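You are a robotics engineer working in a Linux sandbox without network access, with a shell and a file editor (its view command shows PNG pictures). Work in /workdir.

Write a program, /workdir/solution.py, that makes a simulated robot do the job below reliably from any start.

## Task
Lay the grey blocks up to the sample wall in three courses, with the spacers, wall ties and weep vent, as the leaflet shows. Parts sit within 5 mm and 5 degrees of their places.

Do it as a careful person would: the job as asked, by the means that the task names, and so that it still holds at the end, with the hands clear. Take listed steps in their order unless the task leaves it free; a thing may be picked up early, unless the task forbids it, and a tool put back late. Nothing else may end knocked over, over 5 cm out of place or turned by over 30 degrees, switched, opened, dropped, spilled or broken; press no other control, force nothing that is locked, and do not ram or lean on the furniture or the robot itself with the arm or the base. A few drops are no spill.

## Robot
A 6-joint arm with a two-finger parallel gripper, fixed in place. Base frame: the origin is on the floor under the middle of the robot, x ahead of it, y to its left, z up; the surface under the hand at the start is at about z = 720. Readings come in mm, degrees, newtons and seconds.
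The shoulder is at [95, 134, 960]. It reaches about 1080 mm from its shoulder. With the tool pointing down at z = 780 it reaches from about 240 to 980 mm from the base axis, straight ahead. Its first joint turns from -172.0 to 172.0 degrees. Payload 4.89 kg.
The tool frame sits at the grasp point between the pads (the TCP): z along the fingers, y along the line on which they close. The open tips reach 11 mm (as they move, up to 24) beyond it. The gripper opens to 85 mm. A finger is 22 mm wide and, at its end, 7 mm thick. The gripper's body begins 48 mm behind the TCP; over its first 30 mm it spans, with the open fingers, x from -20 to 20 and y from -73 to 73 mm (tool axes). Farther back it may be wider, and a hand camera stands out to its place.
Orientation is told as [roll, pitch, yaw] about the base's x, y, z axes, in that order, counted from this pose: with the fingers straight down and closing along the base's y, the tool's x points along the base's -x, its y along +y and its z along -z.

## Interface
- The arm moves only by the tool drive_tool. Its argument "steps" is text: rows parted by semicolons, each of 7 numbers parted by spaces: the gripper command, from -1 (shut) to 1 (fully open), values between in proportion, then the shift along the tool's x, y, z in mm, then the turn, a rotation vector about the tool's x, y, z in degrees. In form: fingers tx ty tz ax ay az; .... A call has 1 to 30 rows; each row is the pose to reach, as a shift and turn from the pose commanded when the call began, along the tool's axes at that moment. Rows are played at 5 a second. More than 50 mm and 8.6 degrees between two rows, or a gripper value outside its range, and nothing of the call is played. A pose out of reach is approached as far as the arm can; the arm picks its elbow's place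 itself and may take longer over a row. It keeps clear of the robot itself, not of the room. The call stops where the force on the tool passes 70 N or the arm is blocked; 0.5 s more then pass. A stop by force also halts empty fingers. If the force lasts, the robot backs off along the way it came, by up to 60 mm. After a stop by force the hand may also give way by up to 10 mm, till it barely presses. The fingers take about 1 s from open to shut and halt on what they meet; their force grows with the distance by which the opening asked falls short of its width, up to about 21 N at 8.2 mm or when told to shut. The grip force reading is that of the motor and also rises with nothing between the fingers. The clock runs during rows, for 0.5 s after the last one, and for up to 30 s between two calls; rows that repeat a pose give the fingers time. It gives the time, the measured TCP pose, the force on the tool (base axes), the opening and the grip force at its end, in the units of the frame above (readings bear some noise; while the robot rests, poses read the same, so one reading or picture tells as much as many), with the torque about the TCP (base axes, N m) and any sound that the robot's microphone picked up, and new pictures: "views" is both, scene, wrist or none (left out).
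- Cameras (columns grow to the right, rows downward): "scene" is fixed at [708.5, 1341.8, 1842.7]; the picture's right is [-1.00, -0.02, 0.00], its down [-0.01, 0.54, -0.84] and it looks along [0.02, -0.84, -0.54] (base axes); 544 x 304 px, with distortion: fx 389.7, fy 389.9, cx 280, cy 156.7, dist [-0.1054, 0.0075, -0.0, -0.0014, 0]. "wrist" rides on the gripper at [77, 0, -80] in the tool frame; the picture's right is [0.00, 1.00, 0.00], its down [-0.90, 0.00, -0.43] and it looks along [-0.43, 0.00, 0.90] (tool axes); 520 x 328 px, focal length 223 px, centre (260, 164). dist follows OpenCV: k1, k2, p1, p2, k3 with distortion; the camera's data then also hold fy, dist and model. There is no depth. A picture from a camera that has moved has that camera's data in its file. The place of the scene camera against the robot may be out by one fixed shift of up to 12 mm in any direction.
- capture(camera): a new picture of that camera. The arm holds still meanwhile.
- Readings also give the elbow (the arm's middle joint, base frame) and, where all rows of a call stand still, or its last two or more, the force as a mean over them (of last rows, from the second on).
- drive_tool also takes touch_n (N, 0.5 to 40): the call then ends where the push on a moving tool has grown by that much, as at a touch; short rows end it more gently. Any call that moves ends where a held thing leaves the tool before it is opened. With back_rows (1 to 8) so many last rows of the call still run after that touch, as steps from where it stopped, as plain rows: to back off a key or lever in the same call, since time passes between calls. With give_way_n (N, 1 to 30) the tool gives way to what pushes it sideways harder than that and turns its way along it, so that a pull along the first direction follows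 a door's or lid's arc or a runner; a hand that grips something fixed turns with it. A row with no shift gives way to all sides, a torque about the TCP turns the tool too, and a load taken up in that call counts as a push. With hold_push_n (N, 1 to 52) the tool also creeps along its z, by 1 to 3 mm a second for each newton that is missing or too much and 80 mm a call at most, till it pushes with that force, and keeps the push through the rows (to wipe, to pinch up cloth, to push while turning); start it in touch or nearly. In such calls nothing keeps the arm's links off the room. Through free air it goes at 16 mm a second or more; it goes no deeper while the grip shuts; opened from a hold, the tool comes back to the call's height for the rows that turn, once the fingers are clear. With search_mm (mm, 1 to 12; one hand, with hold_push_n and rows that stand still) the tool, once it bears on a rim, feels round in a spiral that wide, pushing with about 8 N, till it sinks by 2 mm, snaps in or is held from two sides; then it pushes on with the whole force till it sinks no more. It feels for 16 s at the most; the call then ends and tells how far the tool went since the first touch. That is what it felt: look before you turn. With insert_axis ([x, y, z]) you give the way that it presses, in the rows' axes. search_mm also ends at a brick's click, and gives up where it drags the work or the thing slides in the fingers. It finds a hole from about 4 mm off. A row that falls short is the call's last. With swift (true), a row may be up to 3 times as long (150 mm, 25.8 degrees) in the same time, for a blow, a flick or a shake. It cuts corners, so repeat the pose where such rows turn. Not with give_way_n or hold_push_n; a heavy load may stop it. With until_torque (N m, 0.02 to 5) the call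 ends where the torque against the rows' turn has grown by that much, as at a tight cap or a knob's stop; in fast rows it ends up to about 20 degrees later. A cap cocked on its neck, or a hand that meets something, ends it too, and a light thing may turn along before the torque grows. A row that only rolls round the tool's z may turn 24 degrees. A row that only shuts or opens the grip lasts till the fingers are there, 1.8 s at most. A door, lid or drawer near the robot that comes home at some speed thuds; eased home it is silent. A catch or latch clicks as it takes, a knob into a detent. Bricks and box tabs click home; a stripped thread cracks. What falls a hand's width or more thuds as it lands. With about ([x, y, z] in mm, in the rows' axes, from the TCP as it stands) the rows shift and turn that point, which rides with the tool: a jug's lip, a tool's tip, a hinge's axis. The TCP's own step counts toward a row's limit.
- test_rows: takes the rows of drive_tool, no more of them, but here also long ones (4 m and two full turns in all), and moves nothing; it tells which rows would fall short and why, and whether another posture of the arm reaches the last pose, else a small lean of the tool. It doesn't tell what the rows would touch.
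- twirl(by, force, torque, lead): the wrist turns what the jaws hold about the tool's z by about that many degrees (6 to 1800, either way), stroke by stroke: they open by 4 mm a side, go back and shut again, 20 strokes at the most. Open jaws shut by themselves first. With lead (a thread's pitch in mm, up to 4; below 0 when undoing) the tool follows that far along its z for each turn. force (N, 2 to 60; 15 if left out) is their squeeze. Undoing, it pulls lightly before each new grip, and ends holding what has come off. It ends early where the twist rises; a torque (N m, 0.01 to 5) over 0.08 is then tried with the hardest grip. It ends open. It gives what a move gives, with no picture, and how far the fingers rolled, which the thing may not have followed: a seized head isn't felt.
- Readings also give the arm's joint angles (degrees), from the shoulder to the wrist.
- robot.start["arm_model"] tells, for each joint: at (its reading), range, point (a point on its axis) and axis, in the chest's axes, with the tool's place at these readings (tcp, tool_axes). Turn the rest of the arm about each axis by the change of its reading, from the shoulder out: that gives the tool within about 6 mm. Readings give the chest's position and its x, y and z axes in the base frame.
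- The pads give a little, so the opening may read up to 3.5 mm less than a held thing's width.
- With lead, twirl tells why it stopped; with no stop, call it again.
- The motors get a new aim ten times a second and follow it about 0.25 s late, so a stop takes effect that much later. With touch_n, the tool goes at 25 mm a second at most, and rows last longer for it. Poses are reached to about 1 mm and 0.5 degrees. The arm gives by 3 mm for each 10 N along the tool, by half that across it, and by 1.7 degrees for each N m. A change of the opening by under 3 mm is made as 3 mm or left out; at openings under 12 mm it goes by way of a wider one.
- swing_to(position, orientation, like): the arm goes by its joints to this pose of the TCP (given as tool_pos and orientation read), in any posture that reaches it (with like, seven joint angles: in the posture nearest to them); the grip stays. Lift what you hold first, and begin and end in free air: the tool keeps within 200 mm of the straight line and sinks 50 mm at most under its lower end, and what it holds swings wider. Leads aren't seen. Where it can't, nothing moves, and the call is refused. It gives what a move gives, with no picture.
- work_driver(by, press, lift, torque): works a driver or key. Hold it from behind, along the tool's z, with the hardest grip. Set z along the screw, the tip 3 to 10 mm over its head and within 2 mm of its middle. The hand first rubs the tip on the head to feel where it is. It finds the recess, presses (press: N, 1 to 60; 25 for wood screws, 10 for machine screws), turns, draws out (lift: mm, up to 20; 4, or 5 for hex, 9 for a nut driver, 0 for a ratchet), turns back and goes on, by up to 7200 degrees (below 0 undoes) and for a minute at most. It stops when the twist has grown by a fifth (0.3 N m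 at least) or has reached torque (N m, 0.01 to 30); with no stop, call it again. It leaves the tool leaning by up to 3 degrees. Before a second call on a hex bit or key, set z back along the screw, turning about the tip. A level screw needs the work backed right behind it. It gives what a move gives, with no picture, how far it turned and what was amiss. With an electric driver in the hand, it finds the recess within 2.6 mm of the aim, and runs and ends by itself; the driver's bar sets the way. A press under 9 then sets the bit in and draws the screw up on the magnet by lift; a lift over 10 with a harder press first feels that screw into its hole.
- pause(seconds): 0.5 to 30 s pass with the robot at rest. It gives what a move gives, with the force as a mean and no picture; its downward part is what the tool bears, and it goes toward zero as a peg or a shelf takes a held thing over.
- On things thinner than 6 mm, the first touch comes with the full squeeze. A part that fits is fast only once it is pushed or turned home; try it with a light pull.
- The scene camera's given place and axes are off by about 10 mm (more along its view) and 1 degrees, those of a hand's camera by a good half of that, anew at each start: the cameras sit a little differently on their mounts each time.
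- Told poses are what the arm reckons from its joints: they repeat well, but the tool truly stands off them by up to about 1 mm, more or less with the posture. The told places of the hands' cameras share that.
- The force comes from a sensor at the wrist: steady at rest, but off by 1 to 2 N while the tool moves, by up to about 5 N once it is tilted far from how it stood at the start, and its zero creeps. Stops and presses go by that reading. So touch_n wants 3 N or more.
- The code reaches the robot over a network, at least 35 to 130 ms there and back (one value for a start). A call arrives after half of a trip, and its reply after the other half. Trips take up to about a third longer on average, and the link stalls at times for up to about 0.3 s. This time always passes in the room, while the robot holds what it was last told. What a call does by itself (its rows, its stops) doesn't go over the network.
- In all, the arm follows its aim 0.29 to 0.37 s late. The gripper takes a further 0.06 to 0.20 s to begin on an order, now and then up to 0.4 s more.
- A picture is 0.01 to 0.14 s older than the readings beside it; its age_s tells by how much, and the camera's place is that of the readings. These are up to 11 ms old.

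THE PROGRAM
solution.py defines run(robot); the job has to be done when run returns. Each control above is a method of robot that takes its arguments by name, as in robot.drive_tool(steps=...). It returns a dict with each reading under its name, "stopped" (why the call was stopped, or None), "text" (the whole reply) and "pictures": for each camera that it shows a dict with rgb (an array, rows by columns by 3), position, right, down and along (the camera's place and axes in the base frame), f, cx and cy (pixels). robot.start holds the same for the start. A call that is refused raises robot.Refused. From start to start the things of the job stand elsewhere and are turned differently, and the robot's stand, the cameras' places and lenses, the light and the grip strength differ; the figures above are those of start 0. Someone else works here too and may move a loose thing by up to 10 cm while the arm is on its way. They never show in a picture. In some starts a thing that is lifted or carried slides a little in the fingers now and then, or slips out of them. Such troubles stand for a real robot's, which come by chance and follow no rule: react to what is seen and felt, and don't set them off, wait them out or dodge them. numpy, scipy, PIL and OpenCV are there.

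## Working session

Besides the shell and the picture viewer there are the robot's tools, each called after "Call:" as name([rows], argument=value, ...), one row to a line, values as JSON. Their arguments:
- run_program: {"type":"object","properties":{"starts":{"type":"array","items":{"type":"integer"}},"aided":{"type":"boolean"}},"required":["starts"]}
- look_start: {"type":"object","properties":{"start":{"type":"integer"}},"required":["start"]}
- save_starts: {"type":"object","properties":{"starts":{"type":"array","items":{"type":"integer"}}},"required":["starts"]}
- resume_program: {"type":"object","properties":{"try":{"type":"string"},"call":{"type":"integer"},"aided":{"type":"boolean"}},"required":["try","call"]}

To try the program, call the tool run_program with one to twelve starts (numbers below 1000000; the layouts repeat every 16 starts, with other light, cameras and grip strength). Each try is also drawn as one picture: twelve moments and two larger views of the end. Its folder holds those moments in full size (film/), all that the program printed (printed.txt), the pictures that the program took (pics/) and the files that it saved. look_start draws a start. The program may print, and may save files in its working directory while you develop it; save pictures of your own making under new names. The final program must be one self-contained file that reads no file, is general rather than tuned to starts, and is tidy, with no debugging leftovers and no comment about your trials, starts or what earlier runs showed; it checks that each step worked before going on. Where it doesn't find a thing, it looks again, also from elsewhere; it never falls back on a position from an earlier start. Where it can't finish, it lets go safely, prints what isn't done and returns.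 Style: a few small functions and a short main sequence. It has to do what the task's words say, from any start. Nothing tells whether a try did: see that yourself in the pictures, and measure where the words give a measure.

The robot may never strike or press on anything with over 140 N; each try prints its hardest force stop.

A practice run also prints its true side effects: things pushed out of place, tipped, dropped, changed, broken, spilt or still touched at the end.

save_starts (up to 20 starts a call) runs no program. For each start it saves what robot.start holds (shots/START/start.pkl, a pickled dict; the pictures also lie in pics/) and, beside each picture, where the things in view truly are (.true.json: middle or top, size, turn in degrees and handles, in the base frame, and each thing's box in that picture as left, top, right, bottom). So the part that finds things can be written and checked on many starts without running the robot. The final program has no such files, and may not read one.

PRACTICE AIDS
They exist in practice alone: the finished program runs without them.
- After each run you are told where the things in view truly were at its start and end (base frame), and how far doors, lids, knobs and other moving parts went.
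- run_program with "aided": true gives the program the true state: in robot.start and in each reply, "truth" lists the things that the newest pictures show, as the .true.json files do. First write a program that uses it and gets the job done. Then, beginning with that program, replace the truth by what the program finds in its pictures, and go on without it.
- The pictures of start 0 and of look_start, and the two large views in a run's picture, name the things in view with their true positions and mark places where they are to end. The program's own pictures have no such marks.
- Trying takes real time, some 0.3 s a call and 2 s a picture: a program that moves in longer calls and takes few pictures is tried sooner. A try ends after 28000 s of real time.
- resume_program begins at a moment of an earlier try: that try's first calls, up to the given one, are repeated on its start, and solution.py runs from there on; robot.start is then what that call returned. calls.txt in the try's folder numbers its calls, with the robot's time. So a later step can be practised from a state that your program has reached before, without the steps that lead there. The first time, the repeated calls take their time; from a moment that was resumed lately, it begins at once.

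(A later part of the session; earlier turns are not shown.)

```bash
cd /workdir && cat src/g_plan.py src/h_act.py
```

```text
# ---------------------------------------------------------------- choosing how to take a part

Plan = namedtuple("Plan", "cost part grip opening goal action", defaults=(None, "lay"))
NO_PLAN = Plan(np.inf, None, None, None)
APPROACH = 70.0
SLACK = 10.0
EASY = 11.0
KEEP_FREE = box((-199, 199), (-28, 113), (0, 300))


def crowding(room):
    """The cost of having only that much room."""
    return np.inf if room < 1.5 else max(0, 8 - room)


def way_in(T):
    return [T @ shift(z=-back) for back in (APPROACH, 40, 20, 0)]


def hover_height(site, kind, goal):
    return max(kind.entry + 20, site.wall[2, 3] + APPROACH - Part(kind, goal).points[:, 2].min())


def approaches(site, part, one, obstacles):
    """Plans without a goal for one grip, with the fingers opened more or less wide."""
    T = part.pose @ one.pose
    if T[2, 2] > -0.4 or (shut := crowding(site.arm.clearance(T, one.width, obstacles))) == np.inf:
        return
    failures = sum(max(gap(T, old)) < 12 for old in site.tried if abs(old - T).max() < 12)
    for play in (26, 16, 9):
        opening = min(one.width + play, FULL_OPEN)
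        room = min(site.arm.clearance(pose, opening, obstacles) for pose in way_in(T))
        cost = one.cost + tilt(T) / 10 + max(shut, crowding(room)) + (26 - play) / 6 + 4 * failures
        if cost < np.inf:
            yield Plan(cost, part, one, opening)


def ways_to_take(site, part, grips):
    """Plans without a goal, cheapest first, for those grips that the hand can come to; the grips go by their cost."""
    obstacles, waiting = site.obstacles(part), []
    for one in grips:
        while waiting and waiting[0].cost <= one.cost:
            yield waiting.pop(0)
        waiting = sorted([*waiting, *approaches(site, part, one, obstacles)], key=lambda plan: plan.cost)
    yield from waiting


def ways_out(site, plan):
    """The ways to lift a part that leave room: straight up, or out of its seat and then back along the fingers."""
    kind, T, obstacles = plan.part.kind, plan.part.pose @ plan.grip.pose, site.obstacles(plan.part)
    free, load = shift(z=kind.entry + 3) @ T, apply(inverse(plan.grip.pose), kind.points)
    for way in UP, -T[:3, 2]:
        poses = [shift(*share * (APPROACH - kind.entry) * way) @ free for share in (0, 0.5, 1)]
        if all(site.arm.clearance(pose, plan.grip.width, obstacles, load) > 0 for pose in poses):
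            yield poses[::2]


def can_lift(site, plan):
    return any(ways_out(site, plan))


def room_to_put(site, kind, goal, hold, width, but=None):
    """The room for the hand where it leaves a part that it holds like that."""
    T, obstacles = shift(z=kind.drop) @ goal @ inverse(hold), site.obstacles(but)
    if T[2, 2] > -0.33:
        return -np.inf
    poses = way_in(T) + [shift(z=hover_height(site, kind, goal)) @ T]
    return min(site.arm.clearance(T, width, obstacles), *(site.arm.clearance(pose, width + SLACK, obstacles) for pose in poses))


def best_plan(site, part, goals):
    """The cheapest way to take the part and put it at one of the goals."""
    best = NO_PLAN
    for plan in ways_to_take(site, part, part.kind.grips) if goals else ():
        if plan.cost >= best.cost:
            break
        one = plan.grip
        for goal in goals if can_lift(site, plan) else ():
            room = room_to_put(site, part.kind, goal, inverse(one.pose), one.width, part)
            twist = site.arm.roll(goal @ one.pose) - site.arm.roll(part.pose @ one.pose)
            cost = plan.cost + max(crowding(room) - 4, 0) + abs(twist) / 180 + tilt(goal @ one.pose) / 30
            if cost < best.cost:
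                best = plan._replace(cost=cost, goal=goal)
    return best


def in_the_way(site):
    zone = moved(site.wall, [KEEP_FREE])
    return [part for part in site.loose if distance_to(zone, part.points).min() < 4]


def taking_cost(site, part, dearest=np.inf):
    plans = ways_to_take(site, part, [one for one in part.kind.grips if one.cost < dearest])
    return next((plan.cost for plan in plans if can_lift(site, plan)), np.inf)


def at_last_turn(site, kind, loose):
    """The site as it will be when the last part of a kind is to be laid."""
    last = max(index for index, (other, _) in enumerate(STEPS) if other is kind)
    return imagined(site, loose=loose, laid=[Part(other, site.wall @ T) for other, T in STEPS[:last]])


def least_cost(part):
    """The cost of the cheapest grip from above that keeps the fingertips off what the part lies on."""
    floor = part.points[:, 2].min()
    return next((one.cost for one in part.kind.grips
                 if (T := part.pose @ one.pose)[2, 2] < -0.85 and T[2, 3] - tip_reach(one.width) > floor + 1), 20)


def free_places(site, kind, attitudes, near, liking_room):
    """Poses, turned like one of the attitudes, in which a part would lie free on the bench and be easy to take.
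    Those near a point come first and, the more so with `liking_room`, those with much room."""
    spots = level_grid(site.wall, (-480, 481), (-170, 251), 28, 30).reshape(-1, 3)
    obstacles, zone, bench = site.obstacles(), moved(site.wall, [KEEP_FREE]) + site.spared, moved(site.wall, [HEADROOM])
    room = np.minimum(distance_to([one for one in obstacles if is_raised(site, one)], spots), 90)
    easy = least_cost(Part(kind, attitudes[0])) + 4.5
    for place in spots[np.argsort(np.linalg.norm(spots - near, axis=1) - liking_room * room)]:
        for attitude in attitudes:
            part = Part(kind, on_bench(site, kind, frame(attitude[:3, :3], place) @ inverse(kind.middle)))
            footprint = part.points * [1, 1, 0] + place[2] * UP
            if distance_to(obstacles, footprint).min() > 20 and distance_to(bench, footprint).max() < -20 \
                    and distance_to(zone, footprint).min() > 45 and taking_cost(site, part, easy) < easy + 3.5:
                yield part.pose


def is_raised(site, one_box):
    return corners(one_box)[:, 2].max() > site.wall[2, 3] + 1


def resting_places(site, part, rest):
    """Free places for a part; if it is to lie right way up, places from which it can still be laid at its last turn."""
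    kind, later = part.kind, at_last_turn(site, part.kind, [other for other in site.loose if other is not part])
    places = free_places(later, kind, [site.wall @ yaw @ rest for yaw in about_z(90)], apply(site.wall, (0, -170, 0)), 10)
    goals = [site.wall @ STEPS[len(later.laid)][1] @ same for same in kind.turns]
    is_turned = all(gap(rest, one)[1] > 20 for one in kind.turns)
    return list(itertools.islice((T for T in places if is_turned or best_plan(later, Part(kind, T), goals).part), 16))


def aside_plan(site, part):
    """A way to move a part to a free place, as nearly right way up as can be."""
    for rest in part.kind.rests if taking_cost(site, part) < np.inf else ():
        plan = best_plan(site, part, resting_places(site, part, rest))
        if plan.part:
            return plan._replace(cost=plan.cost + 4, action="set aside")
    return NO_PLAN


def slant(end, pitch, roll, flip):
    """A leaning grip, good only for sliding: one pad bears on the block's far top edge, the other tip on its near side."""
    far, beyond = np.copysign(0.5, roll), 12 + 11 * abs(np.sin(np.radians(pitch)))
    width = round((BLOCK_WIDTH + beyond * abs(np.sin(np.radians(roll)))) / np.cos(np.radians(roll)))
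    anchor = shift(end, far * BLOCK_WIDTH, BLOCK_HEIGHT) @ turn(x=roll) @ shift(0, -far * width, -beyond)
    return Grip(grip(anchor, width, 0, pitch).pose @ turn(z=180 * (flip > 0)), width, 8 + abs(pitch) / 10 + abs(roll) / 5)


def slants(site, block):
    """The best leaning grips, found by narrowing in on those that leave room."""
    def cost(shares):
        one = slant(*shares * span)
        room = site.arm.clearance(block.pose @ one.pose, one.width + 9, obstacles)
        return one.cost + 2 * max(0, 10 - room) + 10 * (shares[0] * shares[1] < -0.2)
    span, obstacles = np.array([block.kind.points[:, 0].max() - 14, 62, 33, 1]), site.obstacles(block)
    random, best = np.random.default_rng(0), []
    tried = random.uniform(-1, 1, (3000, 4))
    for scatter in (0.15, 0.07, 0.03):
        best = sorted([*best, *tried], key=cost)[:30]
        tried = np.clip(np.repeat(best, 20, 0) + scatter * random.standard_normal((600, 4)), -1, 1)
    return sorted((slant(*shares * span) for shares in best), key=lambda one: one.cost)


def slide_plan(site, block):
    """A way to slide a block that cannot be lifted where it lies to where it can."""
    site = imagined(site, loose=[other for other in site.loose if other is not block])
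    obstacles, takes = site.obstacles(), list(ways_to_take(site, block, slants(site, block)))[:15]
    beside = [one for one in obstacles if is_raised(site, one)]
    least, best = min(distance_to(beside, block.points).min() - 1, 8), NO_PLAN
    nearer = block.pose[:3, 3] + 90 * unit((site.arm.shoulder - block.pose[:3, 3]) * [1, 1, 0])
    goals = free_places(site, block.kind, [block.pose @ turn(z=yaw) for yaw in (0, -25, 25)], nearer, 1)
    for plan, goal in itertools.product(takes, itertools.islice(goals, 20 if takes else 0)):
        way = site.arm.path(block.pose @ plan.grip.pose, goal @ plan.grip.pose, step=15)
        load = apply(inverse(plan.grip.pose), block.kind.points)
        cost = plan.cost + np.linalg.norm(goal[:3, 3] - nearer) / 60 + gap(block.pose, goal)[1] / 15
        if cost < best.cost and all(distance_to(beside, apply(T, load)).min() > least for T in way) \
                and all(site.arm.clearance(T, plan.opening, obstacles) > 1.5 for T in way + way_in(way[-1])):
            best = plan._replace(cost=cost, goal=goal, action="slide")
    return best


def plan_for(site, part, goals):
    """A way to lay the part, or else to bring it to where it can be laid from with a firm grip."""
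    plan = best_plan(site, part, goals)
    if not (plan.part and plan.grip.is_firm):
        plan = aside_plan(site, part)
    if plan.cost > EASY and part.kind in BLOCKS and tilt(part.pose) < 5:
        plan = min(plan, slide_plan(site, part), key=lambda plan: plan.cost)
    return plan


def room_plan(site, part):
    """A way to move off the nearest neighbour that keeps a part from being taken."""
    site = imagined(site, spared=[box((-90, 90), (-90, 90), (-90, 90), shift(*part.middle))])
    near = sorted((other for other in site.loose if other is not part and other.kind is not VENT),
                  key=lambda other: distance_to(other.boxes, part.points).min())
    plans = (plan_for(site, other, []) for other in near if distance_to(other.boxes, part.points).min() < 150)
    return next((plan for plan in plans if plan.part), NO_PLAN)


def choose(site, parts, goals):
    """The plan for the part that would lose most by waiting, as the growing wall bars the way to it,
    or that lies nearest to one for which there is no plan yet."""
    def gain(plan):
        later = at_last_turn(site, plan.part.kind, [part for part in site.loose if part.kind is not plan.part.kind])
        apart = min((gap(plan.part.pose, part.pose)[0] for part in stuck), default=0)
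        return min(taking_cost(later, plan.part), 30) - 1.2 * plan.cost - apart / 20
    plans = [plan_for(site, part, goals) for part in parts]
    stuck = [part for part, plan in zip(parts, plans) if not plan.part]
    if len(stuck) == len(parts):
        return room_plan(site, parts[0])
    return max((plan for plan in plans if plan.part), key=gain)


# ---------------------------------------------------------------- taking and laying

def confirm(site, part, spread, within, strictness=1.0):
    """Measures a part again; it is trouble if it is not there any more."""
    views = [site.snap()]
    grade, T = fit_part(views, part, spread, site.obstacles(part), part.pivot)
    LOG(site, "confirm", part, views, T, grade)  #dev
    off = np.linalg.norm(Part(part.kind, T).points - part.points, axis=1).mean()
    if grade < strictness * part.kind.plain or off > within:
        raise Trouble(f"the {part.kind.name} is not where it was")
    part.pose = T


def inspect(site, part):
    """Measures a part from three sides if it is thin or lies askew; tells whether it did."""
    if part.kind not in (TIE, VENT) and tilt(part.pose) < 5:
        return False
    found = examine(site, part)
    if not found:
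        raise Trouble(f"the {part.kind.name} is not where it was")
    part.pose = found[0].pose
    return True


def grasp(site, plan):
    """Comes to the part, sees that it is still between the fingers and shuts them."""
    part, arm, kind = plan.part, site.arm, plan.part.kind
    site.tried.append(part.pose @ plan.grip.pose)
    arm.asked = plan.opening
    travel(site, way_in(part.pose @ plan.grip.pose)[0])
    confirm(site, part, kind.sliding, 8, 0.85)
    site.go(part.pose @ plan.grip.pose @ shift(z=20 - APPROACH))
    site.go(part.pose @ plan.grip.pose, touch_n=5)
    confirm(site, part, kind.sliding, 4, 0.7)
    arm.set_fingers(0)
    LOG(site, f"shut {arm.opening} of {plan.grip.width:.0f}")  #dev
    if not min(plan.grip.width, BLOCK_WIDTH) - 6 < arm.opening < plan.grip.width + 5:
        raise Trouble(f"the {kind.name} is not in the fingers")


def take(site, plan):
    """Grasps the part and lifts it out."""
    grasp(site, plan)
    part, arm = plan.part, site.arm
    off = inverse(arm.tool) @ part.pose @ plan.grip.pose
    way = next(ways_out(site, plan), [shift(z=APPROACH) @ arm.tool])
    site.loose.remove(part)
    site.held = Part(part.kind, shift(off[0, 3], 0, off[2, 3]) @ turn(y=rotation_vector(off)[1]) @ inverse(plan.grip.pose))
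    site.go(*way)


def slide(site, plan):
    """Grasps a block and draws it along the bench."""
    grasp(site, plan)
    site.go(plan.goal @ plan.grip.pose, touch_n=30)
    release(site, plan.opening)
    plan.part.pose = plan.goal
    confirm(site, plan.part, (5, 5, 0, 0, 0, 4), 20)


def measure_held(site):
    """Sees how the part sits in the fingers now, and gives its pose; it may have sunk or swung between the pads."""
    view, held = site.snap(), site.held

    def fit(sink, pitch):
        hold = turn(y=pitch * held.kind.slipping[4]) @ held.pose
        part = Part(held.kind, shift(z=-sink) @ view.tool @ hold)
        return fit_part([view], part, held.kind.slipping, site.obstacles(), inverse(part.pose) @ view.tool)
    grade, T = fit(0, 0)
    if grade < held.kind.plain + 0.08:
        others = itertools.starmap(fit, itertools.product((0, 8, 16), (0, -3, 3, -6, 6, -10, 10)))
        grade, T = max([(grade, T)] + [(more - 0.05, U) for more, U in others], key=lambda found: found[0])
    LOG(site, "held", Part(held.kind, view.tool @ held.pose), [view], T, grade)  #dev
    if grade > held.kind.plain:
        held.pose = inverse(view.tool) @ T
    return view.tool @ held.pose


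def is_seated(kind, T, goal):
    offsets = Part(kind, T).points - Part(kind, goal).points
    return np.linalg.norm(offsets.mean(0)[:2]) < 4.5 and offsets[:, 2].mean() < kind.drop + 3 and np.ptp(offsets[:, 2]) < 8


def release(site, opening=None):
    """Opens the fingers a little and draws them back."""
    site.arm.set_fingers(opening or site.arm.opening + SLACK)
    site.held = None
    site.go(site.arm.tool @ shift(z=-APPROACH))


def carry(site, goal):
    """Brings the held part above a place and sees how it is held."""
    travel(site, shift(z=hover_height(site, site.held.kind, goal)) @ goal @ inverse(site.held.pose))
    measure_held(site)


def lower(site, goal):
    """Lowers the held part till it touches."""
    arm, held, kind = site.arm, site.held, site.held.kind
    width = round(arm.opening)
    if room_to_put(site, kind, goal, held.pose, width) < -1:
        raise Trouble(f"the {kind.name} has slid too far in the fingers")
    target = goal @ inverse(held.pose)
    site.go(shift(z=kind.entry + 8) @ target)
    site.go(shift(z=kind.entry + 4) @ target)
    stopped = arm.move(shift(z=-kind.touch / 2) @ target, touch_n=kind.touch)
    LOG(site, f"down {stopped and stopped[:60]} {(inverse(target) @ arm.tool)[:3, 3].round(1)}")  #dev
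    if not arm.is_holding() or abs(arm.opening - width) > 5:
        raise Trouble(f"the {kind.name} has slipped")


def put(site, goal):
    """Sets the held part into its place, trying beside it if it rides on something, and lets go."""
    kind = site.held.kind
    carry(site, goal)
    for x, y in kind.play * np.array([(0, 0), (0, 0), (0, 1), (0, -1), (1, 0), (-1, 0), (0, 1.5), (0, -1.5)]):
        lower(site, goal @ shift(x, y))
        if is_seated(kind, measure_held(site), goal):
            return release(site)
        site.go(shift(z=kind.entry + 12) @ goal @ inverse(site.held.pose))
        measure_held(site)
    raise Trouble(f"the {kind.name} does not go into its place")


def set_down(site, goal):
    """Leaves the held part on the bench."""
    part = Part(site.held.kind, goal)
    carry(site, goal)
    lower(site, goal)
    release(site)
    site.loose.append(part)
    site.left[part.kind] = goal
    site.surveyed = abs(goal[2, 1]) < 0.1


def advance(site, kind, goal):
    """Does the next thing that is needed to lay a part, first clearing the wall's ground; true once it is laid."""
    blocking = in_the_way(site)
    parts = blocking or [part for part in site.loose if part.kind is kind]
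    if not parts:
        raise Trouble(f"no {kind.name} is to be seen")
    goals = [goal @ same for same in kind.turns if [part.kind for part in blocking] in ([], [kind])]
    plan = choose(site, parts, goals)
    if plan.part and inspect(site, plan.part):
        plan = plan_for(site, plan.part, goals if plan.part in parts else [])
    if not plan.part:
        raise Trouble(f"the {parts[0].kind.name} cannot be taken where it lies")
    LOG(site, f"plan {plan.action} {plan.part.kind.name} {apply(inverse(site.wall), plan.part.pose[:3, 3]).round()} cost {plan.cost:.1f} open {plan.opening:.0f} tilt {tilt(plan.part.pose @ plan.grip.pose):.0f} to {apply(inverse(site.wall), plan.goal[:3, 3]).round()}")  #dev
    if plan.action == "slide":
        return slide(site, plan)
    take(site, plan)
    if plan.action == "set aside":
        return set_down(site, plan.goal)
    put(site, plan.goal)
    part = Part(kind, plan.goal)
    confirm(site, part, (2, 2, 1, 0, 0, kind.sliding[5]), 4)
    site.laid.append(part)
    return True


def is_laid(site, kind, goal):
    """Whether a part that has gone missing is in its place after all; then it is counted as laid."""
    part = Part(kind, goal)
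    site.loose = [other for other in site.loose if other.kind is not kind or not overlaps(other, [part], 0)]
    if not site.missing(kind):
        return False
    grade, T = fit_part(look_at(site, part), part, (2, 2, 2, 1, 1, 1), site.obstacles(), part.kind.middle)
    LOG(site, "is_laid", part, [], T, grade)  #dev
    seated = abs(Part(kind, T).points - part.points).max() < 4
    if grade > kind.plain + 0.1:
        (site.laid if seated else site.loose).append(Part(kind, T))
        return seated


def put_away(site):
    """Sets the held part on a free place, if need be just as it hangs."""
    held, arm = site.held, site.arm
    arm.move(shift(z=held.kind.entry + 12) @ arm.tool)
    rests = *held.kind.rests, inverse(site.wall) @ measure_held(site)
    for goal in itertools.chain(*(resting_places(site, held, rest) for rest in rests)):
        if room_to_put(site, held.kind, goal, held.pose, round(arm.opening)) > 1:
            return set_down(site, goal)
    raise Trouble(f"there is no free place for the {held.kind.name}")


def get_clear(site):
    """Sets down what is still held and draws the hand back."""
    arm = site.arm
    if site.held:
        site.left[site.held.kind] = arm.tool @ site.held.pose
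        if arm.is_holding():
            return put_away(site)
    site.held = None
    if arm.clearance(arm.tool, round(arm.opening), site.airspace()) < 10:
        arm.set_fingers(arm.opening + SLACK)
        arm.move(arm.tool @ shift(z=-APPROACH))
    if arm.tool[2, 3] < site.wall[2, 3] + 250:
        arm.move(shift(z=50) @ arm.tool)


def lay(site, kind, goal):
    for attempt in range(12):
        try:
            if not site.surveyed:
                get_clear(site)
                survey(site, (0, 25, -25)[attempt % 3])
                if attempt and is_laid(site, kind, goal):
                    return
            if advance(site, kind, goal):
                return
        except Trouble as trouble:
            print(f"looking again: {trouble}")
            site.surveyed = False
    raise Trouble(f"the {kind.name} could not be laid")


def goal_of(site, kind, place):
    """Where a part belongs; the vent goes midway between the two blocks as they really stand."""
    off = np.mean([(inverse(site.wall) @ part.pose)[0, 3] for part in site.laid]) if kind is VENT else 0
    return site.wall @ shift(off) @ place


def withdraw(site):
    """Lets go of whatever is held and takes the hand up out of the way."""
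    for _ in range(3):
        try:
            get_clear(site)
            return travel(site, shift(z=100) @ site.arm.tool)
        except Trouble as trouble:
            print(f"drawing back: {trouble}")
            if site.held:
                site.arm.move(shift(z=-300) @ site.arm.tool, touch_n=site.held.kind.touch)
                site.held = None
                site.arm.set_fingers(site.arm.opening + SLACK)


def run(robot):
    site = Site(robot)
    try:
        find_wall(site)
        for kind, place in STEPS:
            lay(site, kind, goal_of(site, kind, place))
    except Trouble as trouble:
        print(f"stopped: {trouble}; not laid:", ", ".join(kind.name for kind, _ in STEPS[len(site.laid):]))
    if site.wall is not None:
        withdraw(site)
```

```bash
cd /workdir && cat src/c_view.py src/d_things.py
```

```text
# ---------------------------------------------------------------- pictures

class View:
    """A picture of the hand's camera; `mount` corrects the camera's told pose."""

    def __init__(self, picture, tool, opening, mount):
        self.shot, self.tool, self.fields = (picture, tool, opening), tool, {}
        self.told = frame(np.c_[picture["right"], picture["down"], picture["along"]], picture["position"])
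        self.camera = self.told @ nudge(mount)
        self.eye = self.camera[:3, 3]
        self.focal, self.centre = picture["f"], np.array([picture["cx"], picture["cy"]]) - 0.5
        fingers = np.zeros(picture["rgb"].shape[:2], np.uint8)
        for finger in moved(tool, finger_boxes(opening)):
            cv2.fillConvexPoly(fingers, cv2.convexHull(self.project(corners(finger)).astype(np.int32)), 1)
        self.rgb = picture["rgb"].astype(np.float32)
        self.rgb[fingers > 0] = np.nan

    def project(self, points):
        local = apply(inverse(self.camera), points)
        return local[..., :2] / np.maximum(local[..., 2:], 1) * self.focal + self.centre

    def colours(self, points):
        return sample(self.rgb, self.project(points))

    def field(self, finder, blur):
        if (finder, blur) not in self.fields:
            self.fields[finder, blur] = smoothed(self.field(finder, 0), blur) if blur else finder(self.rgb)
        return self.fields[finder, blur]

    def rectified(self, grid, blockers):
        """The picture on a grid of points; NaN where they are hidden or seen too flat."""
        coarse = grid[::4, ::4]
        hidden = hidden_by(blockers, coarse.reshape(-1, 3), self.eye).reshape(coarse.shape[:2])
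        hidden |= unit(self.eye - coarse)[..., 2] < 0.5
        colours = self.colours(grid)
        colours[cv2.resize(hidden.astype(np.float32), grid.shape[1::-1]) > 0.2] = np.nan
        return colours


def sample(image, pixels):
    """The image's values at an array of (column, row) places; NaN outside."""
    flat = pixels.reshape(-1, 2).astype(np.float32)
    rows = np.resize(flat, (len(flat) // 1024 + 1, 1024, 2))
    values = cv2.remap(image, rows, None, cv2.INTER_LINEAR, borderValue=(np.nan,) * 4)
    return values.reshape(-1, *image.shape[2:])[:len(flat)].reshape(*pixels.shape[:-1], *image.shape[2:])


def smoothed(image, blur):
    """A blurred image that keeps its NaN to themselves."""
    known = cv2.GaussianBlur(np.isfinite(image).astype(np.float32), (0, 0), blur)
    return cv2.GaussianBlur(np.nan_to_num(image), (0, 0), blur) / np.maximum(known, 1e-3) + 0 * image


def mean_of(values, axis=0, prior=1e-6):
    """The mean of what is not NaN; `prior` counts as that many more zeros."""
    return np.nansum(values, axis) / (np.isfinite(values).sum(axis) + prior)


def peaks(score, size, least):
    """Indices of the local maxima, best first."""
    found = np.argwhere((score == maximum_filter(score, size)) & (score > least))
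    return sorted(map(tuple, found), key=lambda index: -score[index])


def slopes(image):
    """How steep an image is, and which way, as unit vectors with twice the angle."""
    dx, dy = cv2.Sobel(image, -1, 1, 0) / 8, cv2.Sobel(image, -1, 0, 1) / 8
    size = np.sqrt((dx * dx + dy * dy).sum(2)) + 1e-3
    return size, np.dstack([(dx * dx - dy * dy).sum(2), 2 * (dx * dy).sum(2)]) / size[..., None] ** 2


def edge_field(rgb):
    """Edges as such vectors; a clear edge has length 1 in any light."""
    size, way = slopes(smoothed(rgb, 0.7))
    return way * (size / (cv2.dilate(np.nan_to_num(size), np.ones((5, 5))) + 1 + 0.015 * rgb.mean(2)))[..., None]


def crest_field(rgb):
    """Sharp edges alone, without the soft shading that is seen from near by."""
    size, way = slopes(smoothed(16 * np.sqrt(rgb + 10), 0.6))
    crest = np.maximum(size - smoothed(size, 1.5), 0)
    return way * (crest / (crest + 0.5 + 0.1 * size))[..., None]


def redness(rgb):
    return np.clip((np.log((rgb[..., 0] + 10) / (rgb[..., 1] + 10)) - 0.4) / 0.3, 0, 1)


def red_field(rgb):
    """The outlines of red things alone."""
    return crest_field(np.dstack([20 * redness(smoothed(rgb, 0.5))] * 2))


def dark_field(rgb):
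    """The outlines of black things alone."""
    grey = smoothed(rgb.mean(2), 0.5)
    usual = np.median(np.append(grey[np.isfinite(grey)], 1))
    return edge_field(np.dstack([40 * np.clip(grey / usual, 0.4, 0.7)] * 2))


@lru_cache
def wire_field(width=0.8):
    """A finder of lines of that width that are brighter and bluer than both their sides."""
    def finder(rgb):
        shine = smoothed(np.log(rgb[..., 2] + 15), width)
        dx, dy, dxx, dyy, dxy = (cv2.Sobel(shine, -1, a, b) / 4 * (width / 0.8) ** (a + b)
                                 for a, b in ((1, 0), (0, 1), (2, 0), (0, 2), (1, 1)))
        field = np.dstack([dyy - dxx, -2 * dxy])
        size = np.linalg.norm(field, axis=2) + 1e-6
        ridge = np.maximum(np.minimum(size, -dxx - dyy) - 0.5 * np.hypot(dx, dy), 0)
        return field * (ridge / (ridge + 0.04) / size)[..., None]
    return finder


def doubled(tangents):
    """What the edge field shows where an edge runs along these tangents."""
    x, y = tangents[..., 0], tangents[..., 1]
    return np.stack([y * y - x * x, -2 * x * y], -1)


def level_grid(T, x, y, z, step):
    """A grid of points on a level plane of the frame T."""
    xs, ys = np.meshgrid(np.arange(x[0], x[1], step), np.arange(y[0], y[1], step))
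    return apply(T, np.stack([xs, ys, np.full(xs.shape, z)], -1))


# ---------------------------------------------------------------- finding shapes by their edges
# An edge sample is a row of: point, tangent, the normals of the two faces that meet there, and how far
# the edge is seen beside the point (the two sides of a wire).

def segment(a, b, face_a=UP, face_b=UP, spacing=6.0, beside=0.0):
    a, b = np.array(a, float), np.array(b, float)
    count = max(1, round(np.linalg.norm(b - a) / spacing))
    points = a + np.outer((np.arange(count) + 0.5) / count, b - a)
    return np.hstack([points, np.tile(np.r_[unit(b - a), face_a, face_b, beside], (count, 1))])


def wire(a, b, sides=(0.0,), spacing=6.0):
    return np.vstack([segment(a, b, 0 * UP, 0 * UP, spacing, beside) for beside in sides])


def ring(middle, radius, count=24, face=UP, outer=False):
    out, face = circle(count), np.tile(face, (count, 1))
    return np.c_[middle + radius * out, np.cross(UP, out), face, out if outer else face, np.zeros(count)]


def rectangle(x, y, z, spacing=6.0):
    points = [(x[0], y[0], z), (x[1], y[0], z), (x[1], y[1], z), (x[0], y[1], z)]
    return np.vstack([segment(a, b, spacing=spacing) for a, b in zip(points, points[1:] + points[:1])])


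def outline(one_box, spacing=6.0):
    """All twelve edges of a box."""
    middle, half = one_box
    return np.vstack([segment(*apply(middle, half * (i * b + j * c + [-a, a])), middle[:3, :3] @ b * i,
                              middle[:3, :3] @ c * j, spacing)
                      for a, b, c in (np.roll(np.eye(3), k, 0) for k in range(3)) for i in (-1, 1) for j in (-1, 1)])


def visible(view, edges, T, blockers):
    """The edge samples that face the camera and have nothing before them."""
    points = apply(T, edges[:, :3])
    to_eye = unit(view.eye - points) @ T[:3, :3]
    facing = np.maximum((to_eye * edges[:, 6:9]).sum(1), (to_eye * edges[:, 9:12]).sum(1)) > 0.1
    facing |= ~edges[:, 6:9].any(1)
    facing &= abs((to_eye * edges[:, 3:6]).sum(1)) < 0.95
    return edges[facing & ~hidden_by(blockers, points, view.eye)]


def evidence(view, edges, poses, finder=edge_field, blur=0):
    """How well the picture shows each edge sample (columns) at each of the poses (rows); NaN if unseen."""
    local = (inverse(view.camera) @ poses).astype(np.float32)
    edges, rotations = edges.astype(np.float32), local[:, :3, :3].transpose(0, 2, 1)
    points, tangents = edges[:, :3] @ rotations + local[:, None, :3, 3], edges[:, 3:6] @ rotations
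    depth = np.maximum(points[..., 2:], 1)
    rays = points[..., :2] / depth
    along = unit(tangents[..., :2] - rays * tangents[..., 2:])
    rays += along[..., ::-1] * np.float32([1, -1]) * edges[:, 12:] / depth
    return (sample(view.field(finder, blur), rays * view.focal + view.centre) * doubled(along)).sum(-1)


def quality(views, edges, T, blockers=(), finder=edge_field):
    """How clearly the edges are there, from 0 to about 0.8."""
    values = [evidence(view, visible(view, edges, T, blockers), T[None], finder)[0] for view in views]
    return mean_of(np.concatenate(values), prior=0.05 * len(edges))


def climb(seen, T, spread, pivot, blurs, reach=1.0, caution=0.0):
    """(score, pose) that fits best near T. `seen` lists (view, edges, finder), `spread` is the doubt in the six
    freedoms of the pivot, `reach` how many spreads wide the search starts and `caution` the price of straying."""
    def poses(steps):
        return T @ pivot @ nudges(steps * spread) @ inverse(pivot)

    def shown(steps, blur):
        return np.hstack([evidence(view, edges, poses(steps), finder, blur) for view, edges, finder in seen])

    def score(steps, blur):
        return np.nan_to_num(shown(steps, blur), nan=0.1).sum(1) / count - caution * (steps ** 2).sum(1)
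    random, freedoms = np.random.default_rng(0), np.count_nonzero(spread)
    mean, scatter = np.zeros((1, 6)), reach * np.diag(np.sign(spread))
    count = np.isfinite(shown(mean, 0)).sum() + 5
    for blur in np.repeat(blurs, 2 + freedoms // 2):
        steps = mean + random.standard_normal((30 * freedoms, 6)) @ scatter
        best = steps[np.argsort(-score(steps, blur))[:5 * freedoms]]
        scatter = np.linalg.qr(np.vstack([(best - mean) * np.sqrt(0.9 / len(best)), 0.3 * scatter]), "r")
        mean = best.mean(0, keepdims=True)
    return score(mean, 0)[0], poses(mean)[0]


def refine(views, edges, T, spread, blockers=(), pivot=np.eye(4), blurs=(3, 1.5, 0), finder=edge_field):
    return climb([(view, visible(view, edges, T, blockers), finder) for view in views], T, spread, pivot, blurs)[1]


def correlate(field, edges, step, yaws):
    """For each place of a level edge field: how well a flat outline fits there, and at which heading."""
    field = np.nan_to_num(field) @ np.complex64([1, -1j])
    reach = int(np.linalg.norm(edges[:, :2], axis=1).max() / step) + 2
    scores = []
    for yaw in yaws:
        kernel, T = np.zeros((2 * reach + 1,) * 2, np.complex64), turn(z=yaw)
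        columns, rows = np.rint(reach - apply(T, edges[:, :3])[:, :2] / step).astype(int).T
        np.add.at(kernel, (rows, columns), doubled(apply(T, edges[:, 3:6])) @ [1, 1j] / len(edges))
        scores.append(fftconvolve(field, kernel, "same").real)
    return np.max(scores, 0), np.array(yaws)[np.argmax(scores, 0)]


def spot(views, edges, area, yaws, count, blockers=(), step=2.5, finder=edge_field):
    """Likely poses, in an area (frame, x range, y range), of a thing with this flat outline on its top."""
    T, x, y = area
    grid = level_grid(T, x, y, np.median(edges[:, 2]), step)
    field = mean_of([finder(view.rectified(grid, blockers)) for view in views], prior=0.3)
    score, yaw = correlate(smoothed(field.astype(np.float32), 1), edges, step, yaws)
    return [T @ shift(x[0] + step * column, y[0] + step * row) @ turn(z=yaw[row, column])
            for row, column in peaks(score, 15, 0.05)[:count]]


# ---------------------------------------------------------------- the things of the job

Grip = namedtuple("Grip", "pose width cost is_firm", defaults=(True,))


class Kind:
    """A sort of part. `edges` are looked for when it is upright and `hull` when it is not; `plain` is the least
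    quality of a true fit from near by, `sure` the most of a false one. `turns` leave it the same, `lies` are the ways it can lie by itself, and
    `rests` the ways it may be set on the bench, best first. `entry` is how deep it goes into its place, `play` how far
    it may be off there, `drop` how far it may be let sink and `touch` the push that shows it is down. `sliding` and
    `slipping` are the doubts in its pose on the bench and in the tool's frame."""

    def __init__(self, name, boxes, edges, grips, turns, lies, entry, hull=None, rests=(UPRIGHT,), play=2.0, drop=0,
                 touch=4, sliding=(3, 3, 0, 0, 0, 2), slipping=(3, 0.4, 3, 0.4, 4, 0.4), plain=0.3, sure=0.39):
        self.name, self.boxes, self.grips = name, boxes, sorted(grips, key=lambda one: one.cost)
        self.edges, self.hull, self.plain, self.sure = edges, edges if hull is None else hull, plain, sure
        self.turns, self.lies, self.rests = turns, lies, rests
        self.entry, self.play, self.drop, self.touch = entry, play, drop, touch
        self.sliding, self.slipping = sliding, slipping
        self.points = np.vstack([np.vstack([corners(one), outline(one, 25)[:, :3]]) for one in boxes])
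        self.middle = shift(*self.points.mean(0))


class Part:
    def __init__(self, kind, pose):
        self.kind, self.pose = kind, pose

    @property
    def boxes(self):
        return moved(self.pose, self.kind.boxes)

    @property
    def points(self):
        return apply(self.pose, self.kind.points)

    @property
    def middle(self):
        return (self.pose @ self.kind.middle)[:3, 3]

    @property
    def edges(self):
        return self.kind.edges if self.pose[2, 2] > 0.9 else self.kind.hull

    @property
    def pivot(self):
        """A level frame at the part's middle, in the part's frame."""
        return inverse(self.pose) @ shift(*self.middle) @ turn(z=heading(self.pose))


def grip(anchor, width, depth, pitch=0, cost=0.0, is_firm=True):
    """The fingers close along the anchor's y, with their tips that far beyond it."""
    return Grip(anchor @ turn(y=pitch) @ frame(DOWNWARD, 0) @ shift(z=depth - tip_reach(width)),
                width, cost + abs(pitch) / 5, is_firm)


def about_z(step):
    return [turn(z=yaw) for yaw in range(0, 360, step)]


def block_kind(name, holes):
    x, y, z, chamfer = (np.ptp(holes) + PITCH - JOINT) / 2, BLOCK_WIDTH / 2, BLOCK_HEIGHT, 0.9
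    rings = [ring((hole, 0, z - chamfer), HOLE_RADIUS) for hole in holes]
    edges = np.vstack(rings + [rectangle((-x, x), (-y, y), z - chamfer)])
    hull = np.vstack(rings + [ring((hole, 0, chamfer), HOLE_RADIUS, face=-UP) for hole in holes]
                     + [outline(box((-x, x), (-y, y), (chamfer / 2, z - chamfer / 2)))])
    grips = [grip(shift(z=z / 2) @ turn(x=roll) @ shift(z=13.4) @ half, z if roll else 2 * y, 20, pitch, abs(roll) / 30)
             for roll in (0, 90, -90) for half in about_z(180) for pitch in range(-40, 41, 10)]
    return Kind(name, [box((-x, x), (-y, y), (0, z))], edges, grips, about_z(180), (UPRIGHT, turn(x=90), turn(y=90)),
                STUD, hull, rests=[turn(x=roll) for roll in (0, 30, -30, 90, -90)], touch=4 + 0.1 * x, sure=0.32)


def spacer_kind():
    top = 2 * STUD + JOINT
    edges = [ring((0, 0, STUD), FLANGE, 36, -UP, True), ring((0, 0, top - STUD), FLANGE, 36, UP, True),
             ring((0, 0, 0), STUD_TIP, 16, -UP), ring((0, 0, top), STUD_TIP, 16),
             ring((0, 0, STUD), STUD_FOOT, 16, -UP), ring((0, 0, top - STUD), STUD_FOOT, 16)]
    boxes = [box((-23, 23), (-12, 12), (STUD, top - STUD), turn(z=yaw)) for yaw in (0, 60, 120)]
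    grips = [grip(shift(z=top / 2) @ yaw, 2 * FLANGE, 7 - abs(pitch) / 15, pitch)
             for yaw in about_z(20) for pitch in (0, -22, 22, -44, 44)]
    lies = [UPRIGHT] + [yaw @ turn(y=lean) for lean in (43, 88) for yaw in about_z(45)]
    return Kind("spacer", boxes + [box((-11, 11), (-11, 11), (0, top))], np.vstack(edges), grips, about_z(45), lies, STUD,
                drop=8, sliding=(3, 3, 0, 0, 0, 0), slipping=(3, 0.4, 3, 1, 4, 0), plain=0.2, sure=0.28)


TIE_MIDDLE = shift(-TIE_LENGTH / 2)


def tie_wires():
    """The tie lies along x, with its knees at the origin and its hooks down."""
    x, y, z = -TIE_LENGTH, TIE_HALF_WIDTH, -TIE_HOOK
    bends = [(0, y, z), (0, y, 0), (x, y, 0), (x, -y, 0), (0, -y, 0), (0, -y, z)]
    return list(zip(bends, bends[1:]))


def tie_kind():
    boxes = [box(*zip(np.minimum(a, b) - WIRE, np.maximum(a, b) + WIRE)) for a, b in tie_wires()]
    edges = np.vstack([wire(a, b, (-WIRE, WIRE), 4) for a, b in tie_wires()])
    backs = {44: 0, 52: 1, 36: 1, 26: 3, 12: 6, 66: 6, 80: 6, 92: 6}
    grips = [grip(shift(-back) @ turn(x=roll) @ turn(z=yaw), 2 * (TIE_HALF_WIDTH + WIRE), depth, pitch,
                  cost + extra + yaw / 60, depth > 10 and not roll)
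             for back, cost in backs.items() for yaw in (0, 180) for pitch in range(-45, 46, 15)
             for depth, roll, extra in ((15, 0, 0), (11, 0, 1.5), (7, 0, 8), (11, -15, 9), (11, 15, 9))]
    pinches = [(shift(-back, side * TIE_HALF_WIDTH) @ turn(x=roll), 15 + backs[back])
               for back in (44, 80, 12) for side in (-1, 1) for roll in range(0, 360, 15)]
    pinches += [(shift(0, side * TIE_HALF_WIDTH, 10 - TIE_HOOK) @ turn(y=90) @ turn(x=roll), 18)
                for side in (-1, 1) for roll in range(0, 360, 45)]
    grips += [grip(anchor @ half, 2 * WIRE, 7, pitch, cost, False)
              for anchor, cost in pinches for half in about_z(180) for pitch in (0, -22, 22, -45, 45, -68, 68)]
    lies = [turn(y=-15.5)] + [turn(x=roll) for roll in (90, -90, 180)]
    rests = [lies[0] @ turn(x=roll) for roll in (0, 25, -25)] + lies[1:]
    return Kind("tie", boxes, edges, grips, [UPRIGHT], lies, TIE_HOOK + WIRE, rests=rests, drop=7,
                slipping=(3, 0.4, 3, 2, 4, 0.4), plain=0.27)


def vent_kind():
    """The vent stands along x, its grille towards -x."""
    x, y, z = VENT_SIZE
    body = box((-x / 2, x / 2), (-y / 2, y / 2), (0, z))
    turns = UPRIGHT, shift(z=z) @ turn(x=180)
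    grips = [grip(top @ shift(z=z) @ half, y, depth, cost=12 - depth)
             for top in turns for half in about_z(180) for depth in (12, 3.5)]
    grips += [grip(top @ shift(0, side * off, z - back) @ turn(x=-side * roll) @ turn(z=yaw), x, 0, cost=15 + off / 2)
              for top in turns for side in (-1, 1) for yaw in (90, -90) for back in (13, 22) for roll in (35, 50)
              for off in 11 * np.cos(np.radians(roll)) - np.array([0, 1.5, 4])]
    flat = turn(x=90), turn(x=-90)
    grips += [grip(shift(z=z / 2) @ inverse(lie) @ turn(z=yaw), width, depth, pitch, 20 - depth)
              for lie in flat for yaw, width in ((0, z), (180, z), (90, x), (-90, x))
              for pitch, depth in ((0, 1.5), (20, -2), (-20, -2))]
    return Kind("vent", [body], outline(body, 3), grips, turns, (UPRIGHT, flat[0]), BLOCK_HEIGHT, rests=turns + flat, play=0.9,
                drop=10, slipping=(1.5, 0.4, 0.7, 0.4, 0.5, 0.4))


BLOCKS = FULL, HALF = block_kind("block", (-PITCH / 2, PITCH / 2)), block_kind("half block", (0,))
SPACER, TIE, VENT = spacer_kind(), tie_kind(), vent_kind()


def leaflet_steps():
    """The parts and their places in the wall's frame, in the leaflet's order."""
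    def blocks(course, *places):
        return [(kind, shift(x, 0, PLATE + course * COURSE)) for kind, x in places]

    def spacers(course):
        return [(SPACER, shift(x, 0, PLATE + course * COURSE + BLOCK_HEIGHT - STUD)) for x in PEGS]

    def ties(brackets):
        return [(TIE, shift(*hole + WIRE * UP) @ turn(z=90)) for hole in brackets]
    apart = 1.0  # the play on the pegs is used to widen the joint that takes the vent
    return (blocks(0, (FULL, -PITCH - apart), (FULL, PITCH + apart))
            + [(VENT, shift(0, 6, PLATE) @ turn(z=90))] + spacers(0) + ties(BRACKETS[:2])
            + blocks(1, (FULL, 0), (HALF, PEGS[0]), (HALF, PEGS[3])) + spacers(1) + ties(BRACKETS[2:])
            + blocks(2, (FULL, -PITCH), (FULL, PITCH)))


STEPS = leaflet_steps()
BENCH = (-553, 553), (-225, 422)
TALL_BOXES = [box((-198.5, 198.5), (113, 138), (0, 147)), box((-198.5, 198.5), (138, 230), (0, 142)),  # sample wall
              box((-240, 240), (254, 425), (0, 102)), box((-256, 256), (236, 460), (102, 125)),  # leaflet's stand
              box((-228, 228), (0, 120), (0, 300), shift(0, 236, 125) @ turn(x=-24))]  # leaflet
ROOM_BOXES = (TALL_BOXES + [box(*BENCH, (-40, 0)), box((-212, 212), (-36, 232), (0, PLATE)),
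                            box((645, 1200), (-195, 500), (-700, 1200)), box((570, 700), (174, 500), (-20, 1200))]
              + [box((x - 11, x + 11), (-11, 11), (0, PLATE + STUD)) for x in PEGS]
              + [box((x - 26, x + 26), (86, 113), (z - 4, z)) for x, _, z in BRACKETS])
WALL_TOP = np.vstack([ring(hole, BRICK_HOLE_RADIUS) for hole in BRICK_HOLES]
                     + [rectangle((-198.5, 198.5), (113, 138), 147, 12)])
WALL_EDGES = np.vstack([WALL_TOP] + [ring((x, 0, PLATE + STUD), STUD_TIP, 16) for x in PEGS]
                       + [ring(hole + (x, 0, 0), 4.5, 8) for hole in BRACKETS for x in (-TIE_HALF_WIDTH, TIE_HALF_WIDTH)])
RAILS = [((-100, 100), (39.5, 63.5)), ((-100, 100), (-60.5, -44))]
TIE_SLOTS = np.array([(x, 51.4, 32.5) for x in (-69.8, 0, 69.8)])
RACK_BOXES = ([box(x, y, (0, 32.5)) for x, y in RAILS]
              + [box((-154, 100), (-65, 68), (0, 4)), box((-145, -122), (-28, 28), (0, 16))])
RACK_EDGES = np.vstack([rectangle(x, y, 32.5) for x, y in RAILS]
                       + [ring(slot + (x, 0, 0), 4.5, 8) for slot in TIE_SLOTS for x in (-TIE_HALF_WIDTH, TIE_HALF_WIDTH)])
RACKED = ([Part(VENT, shift(-133.6, 1, 4.5) @ turn(z=90))]
          + [Part(TIE, shift(*slot + WIRE * UP) @ turn(z=90)) for slot in TIE_SLOTS])
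```

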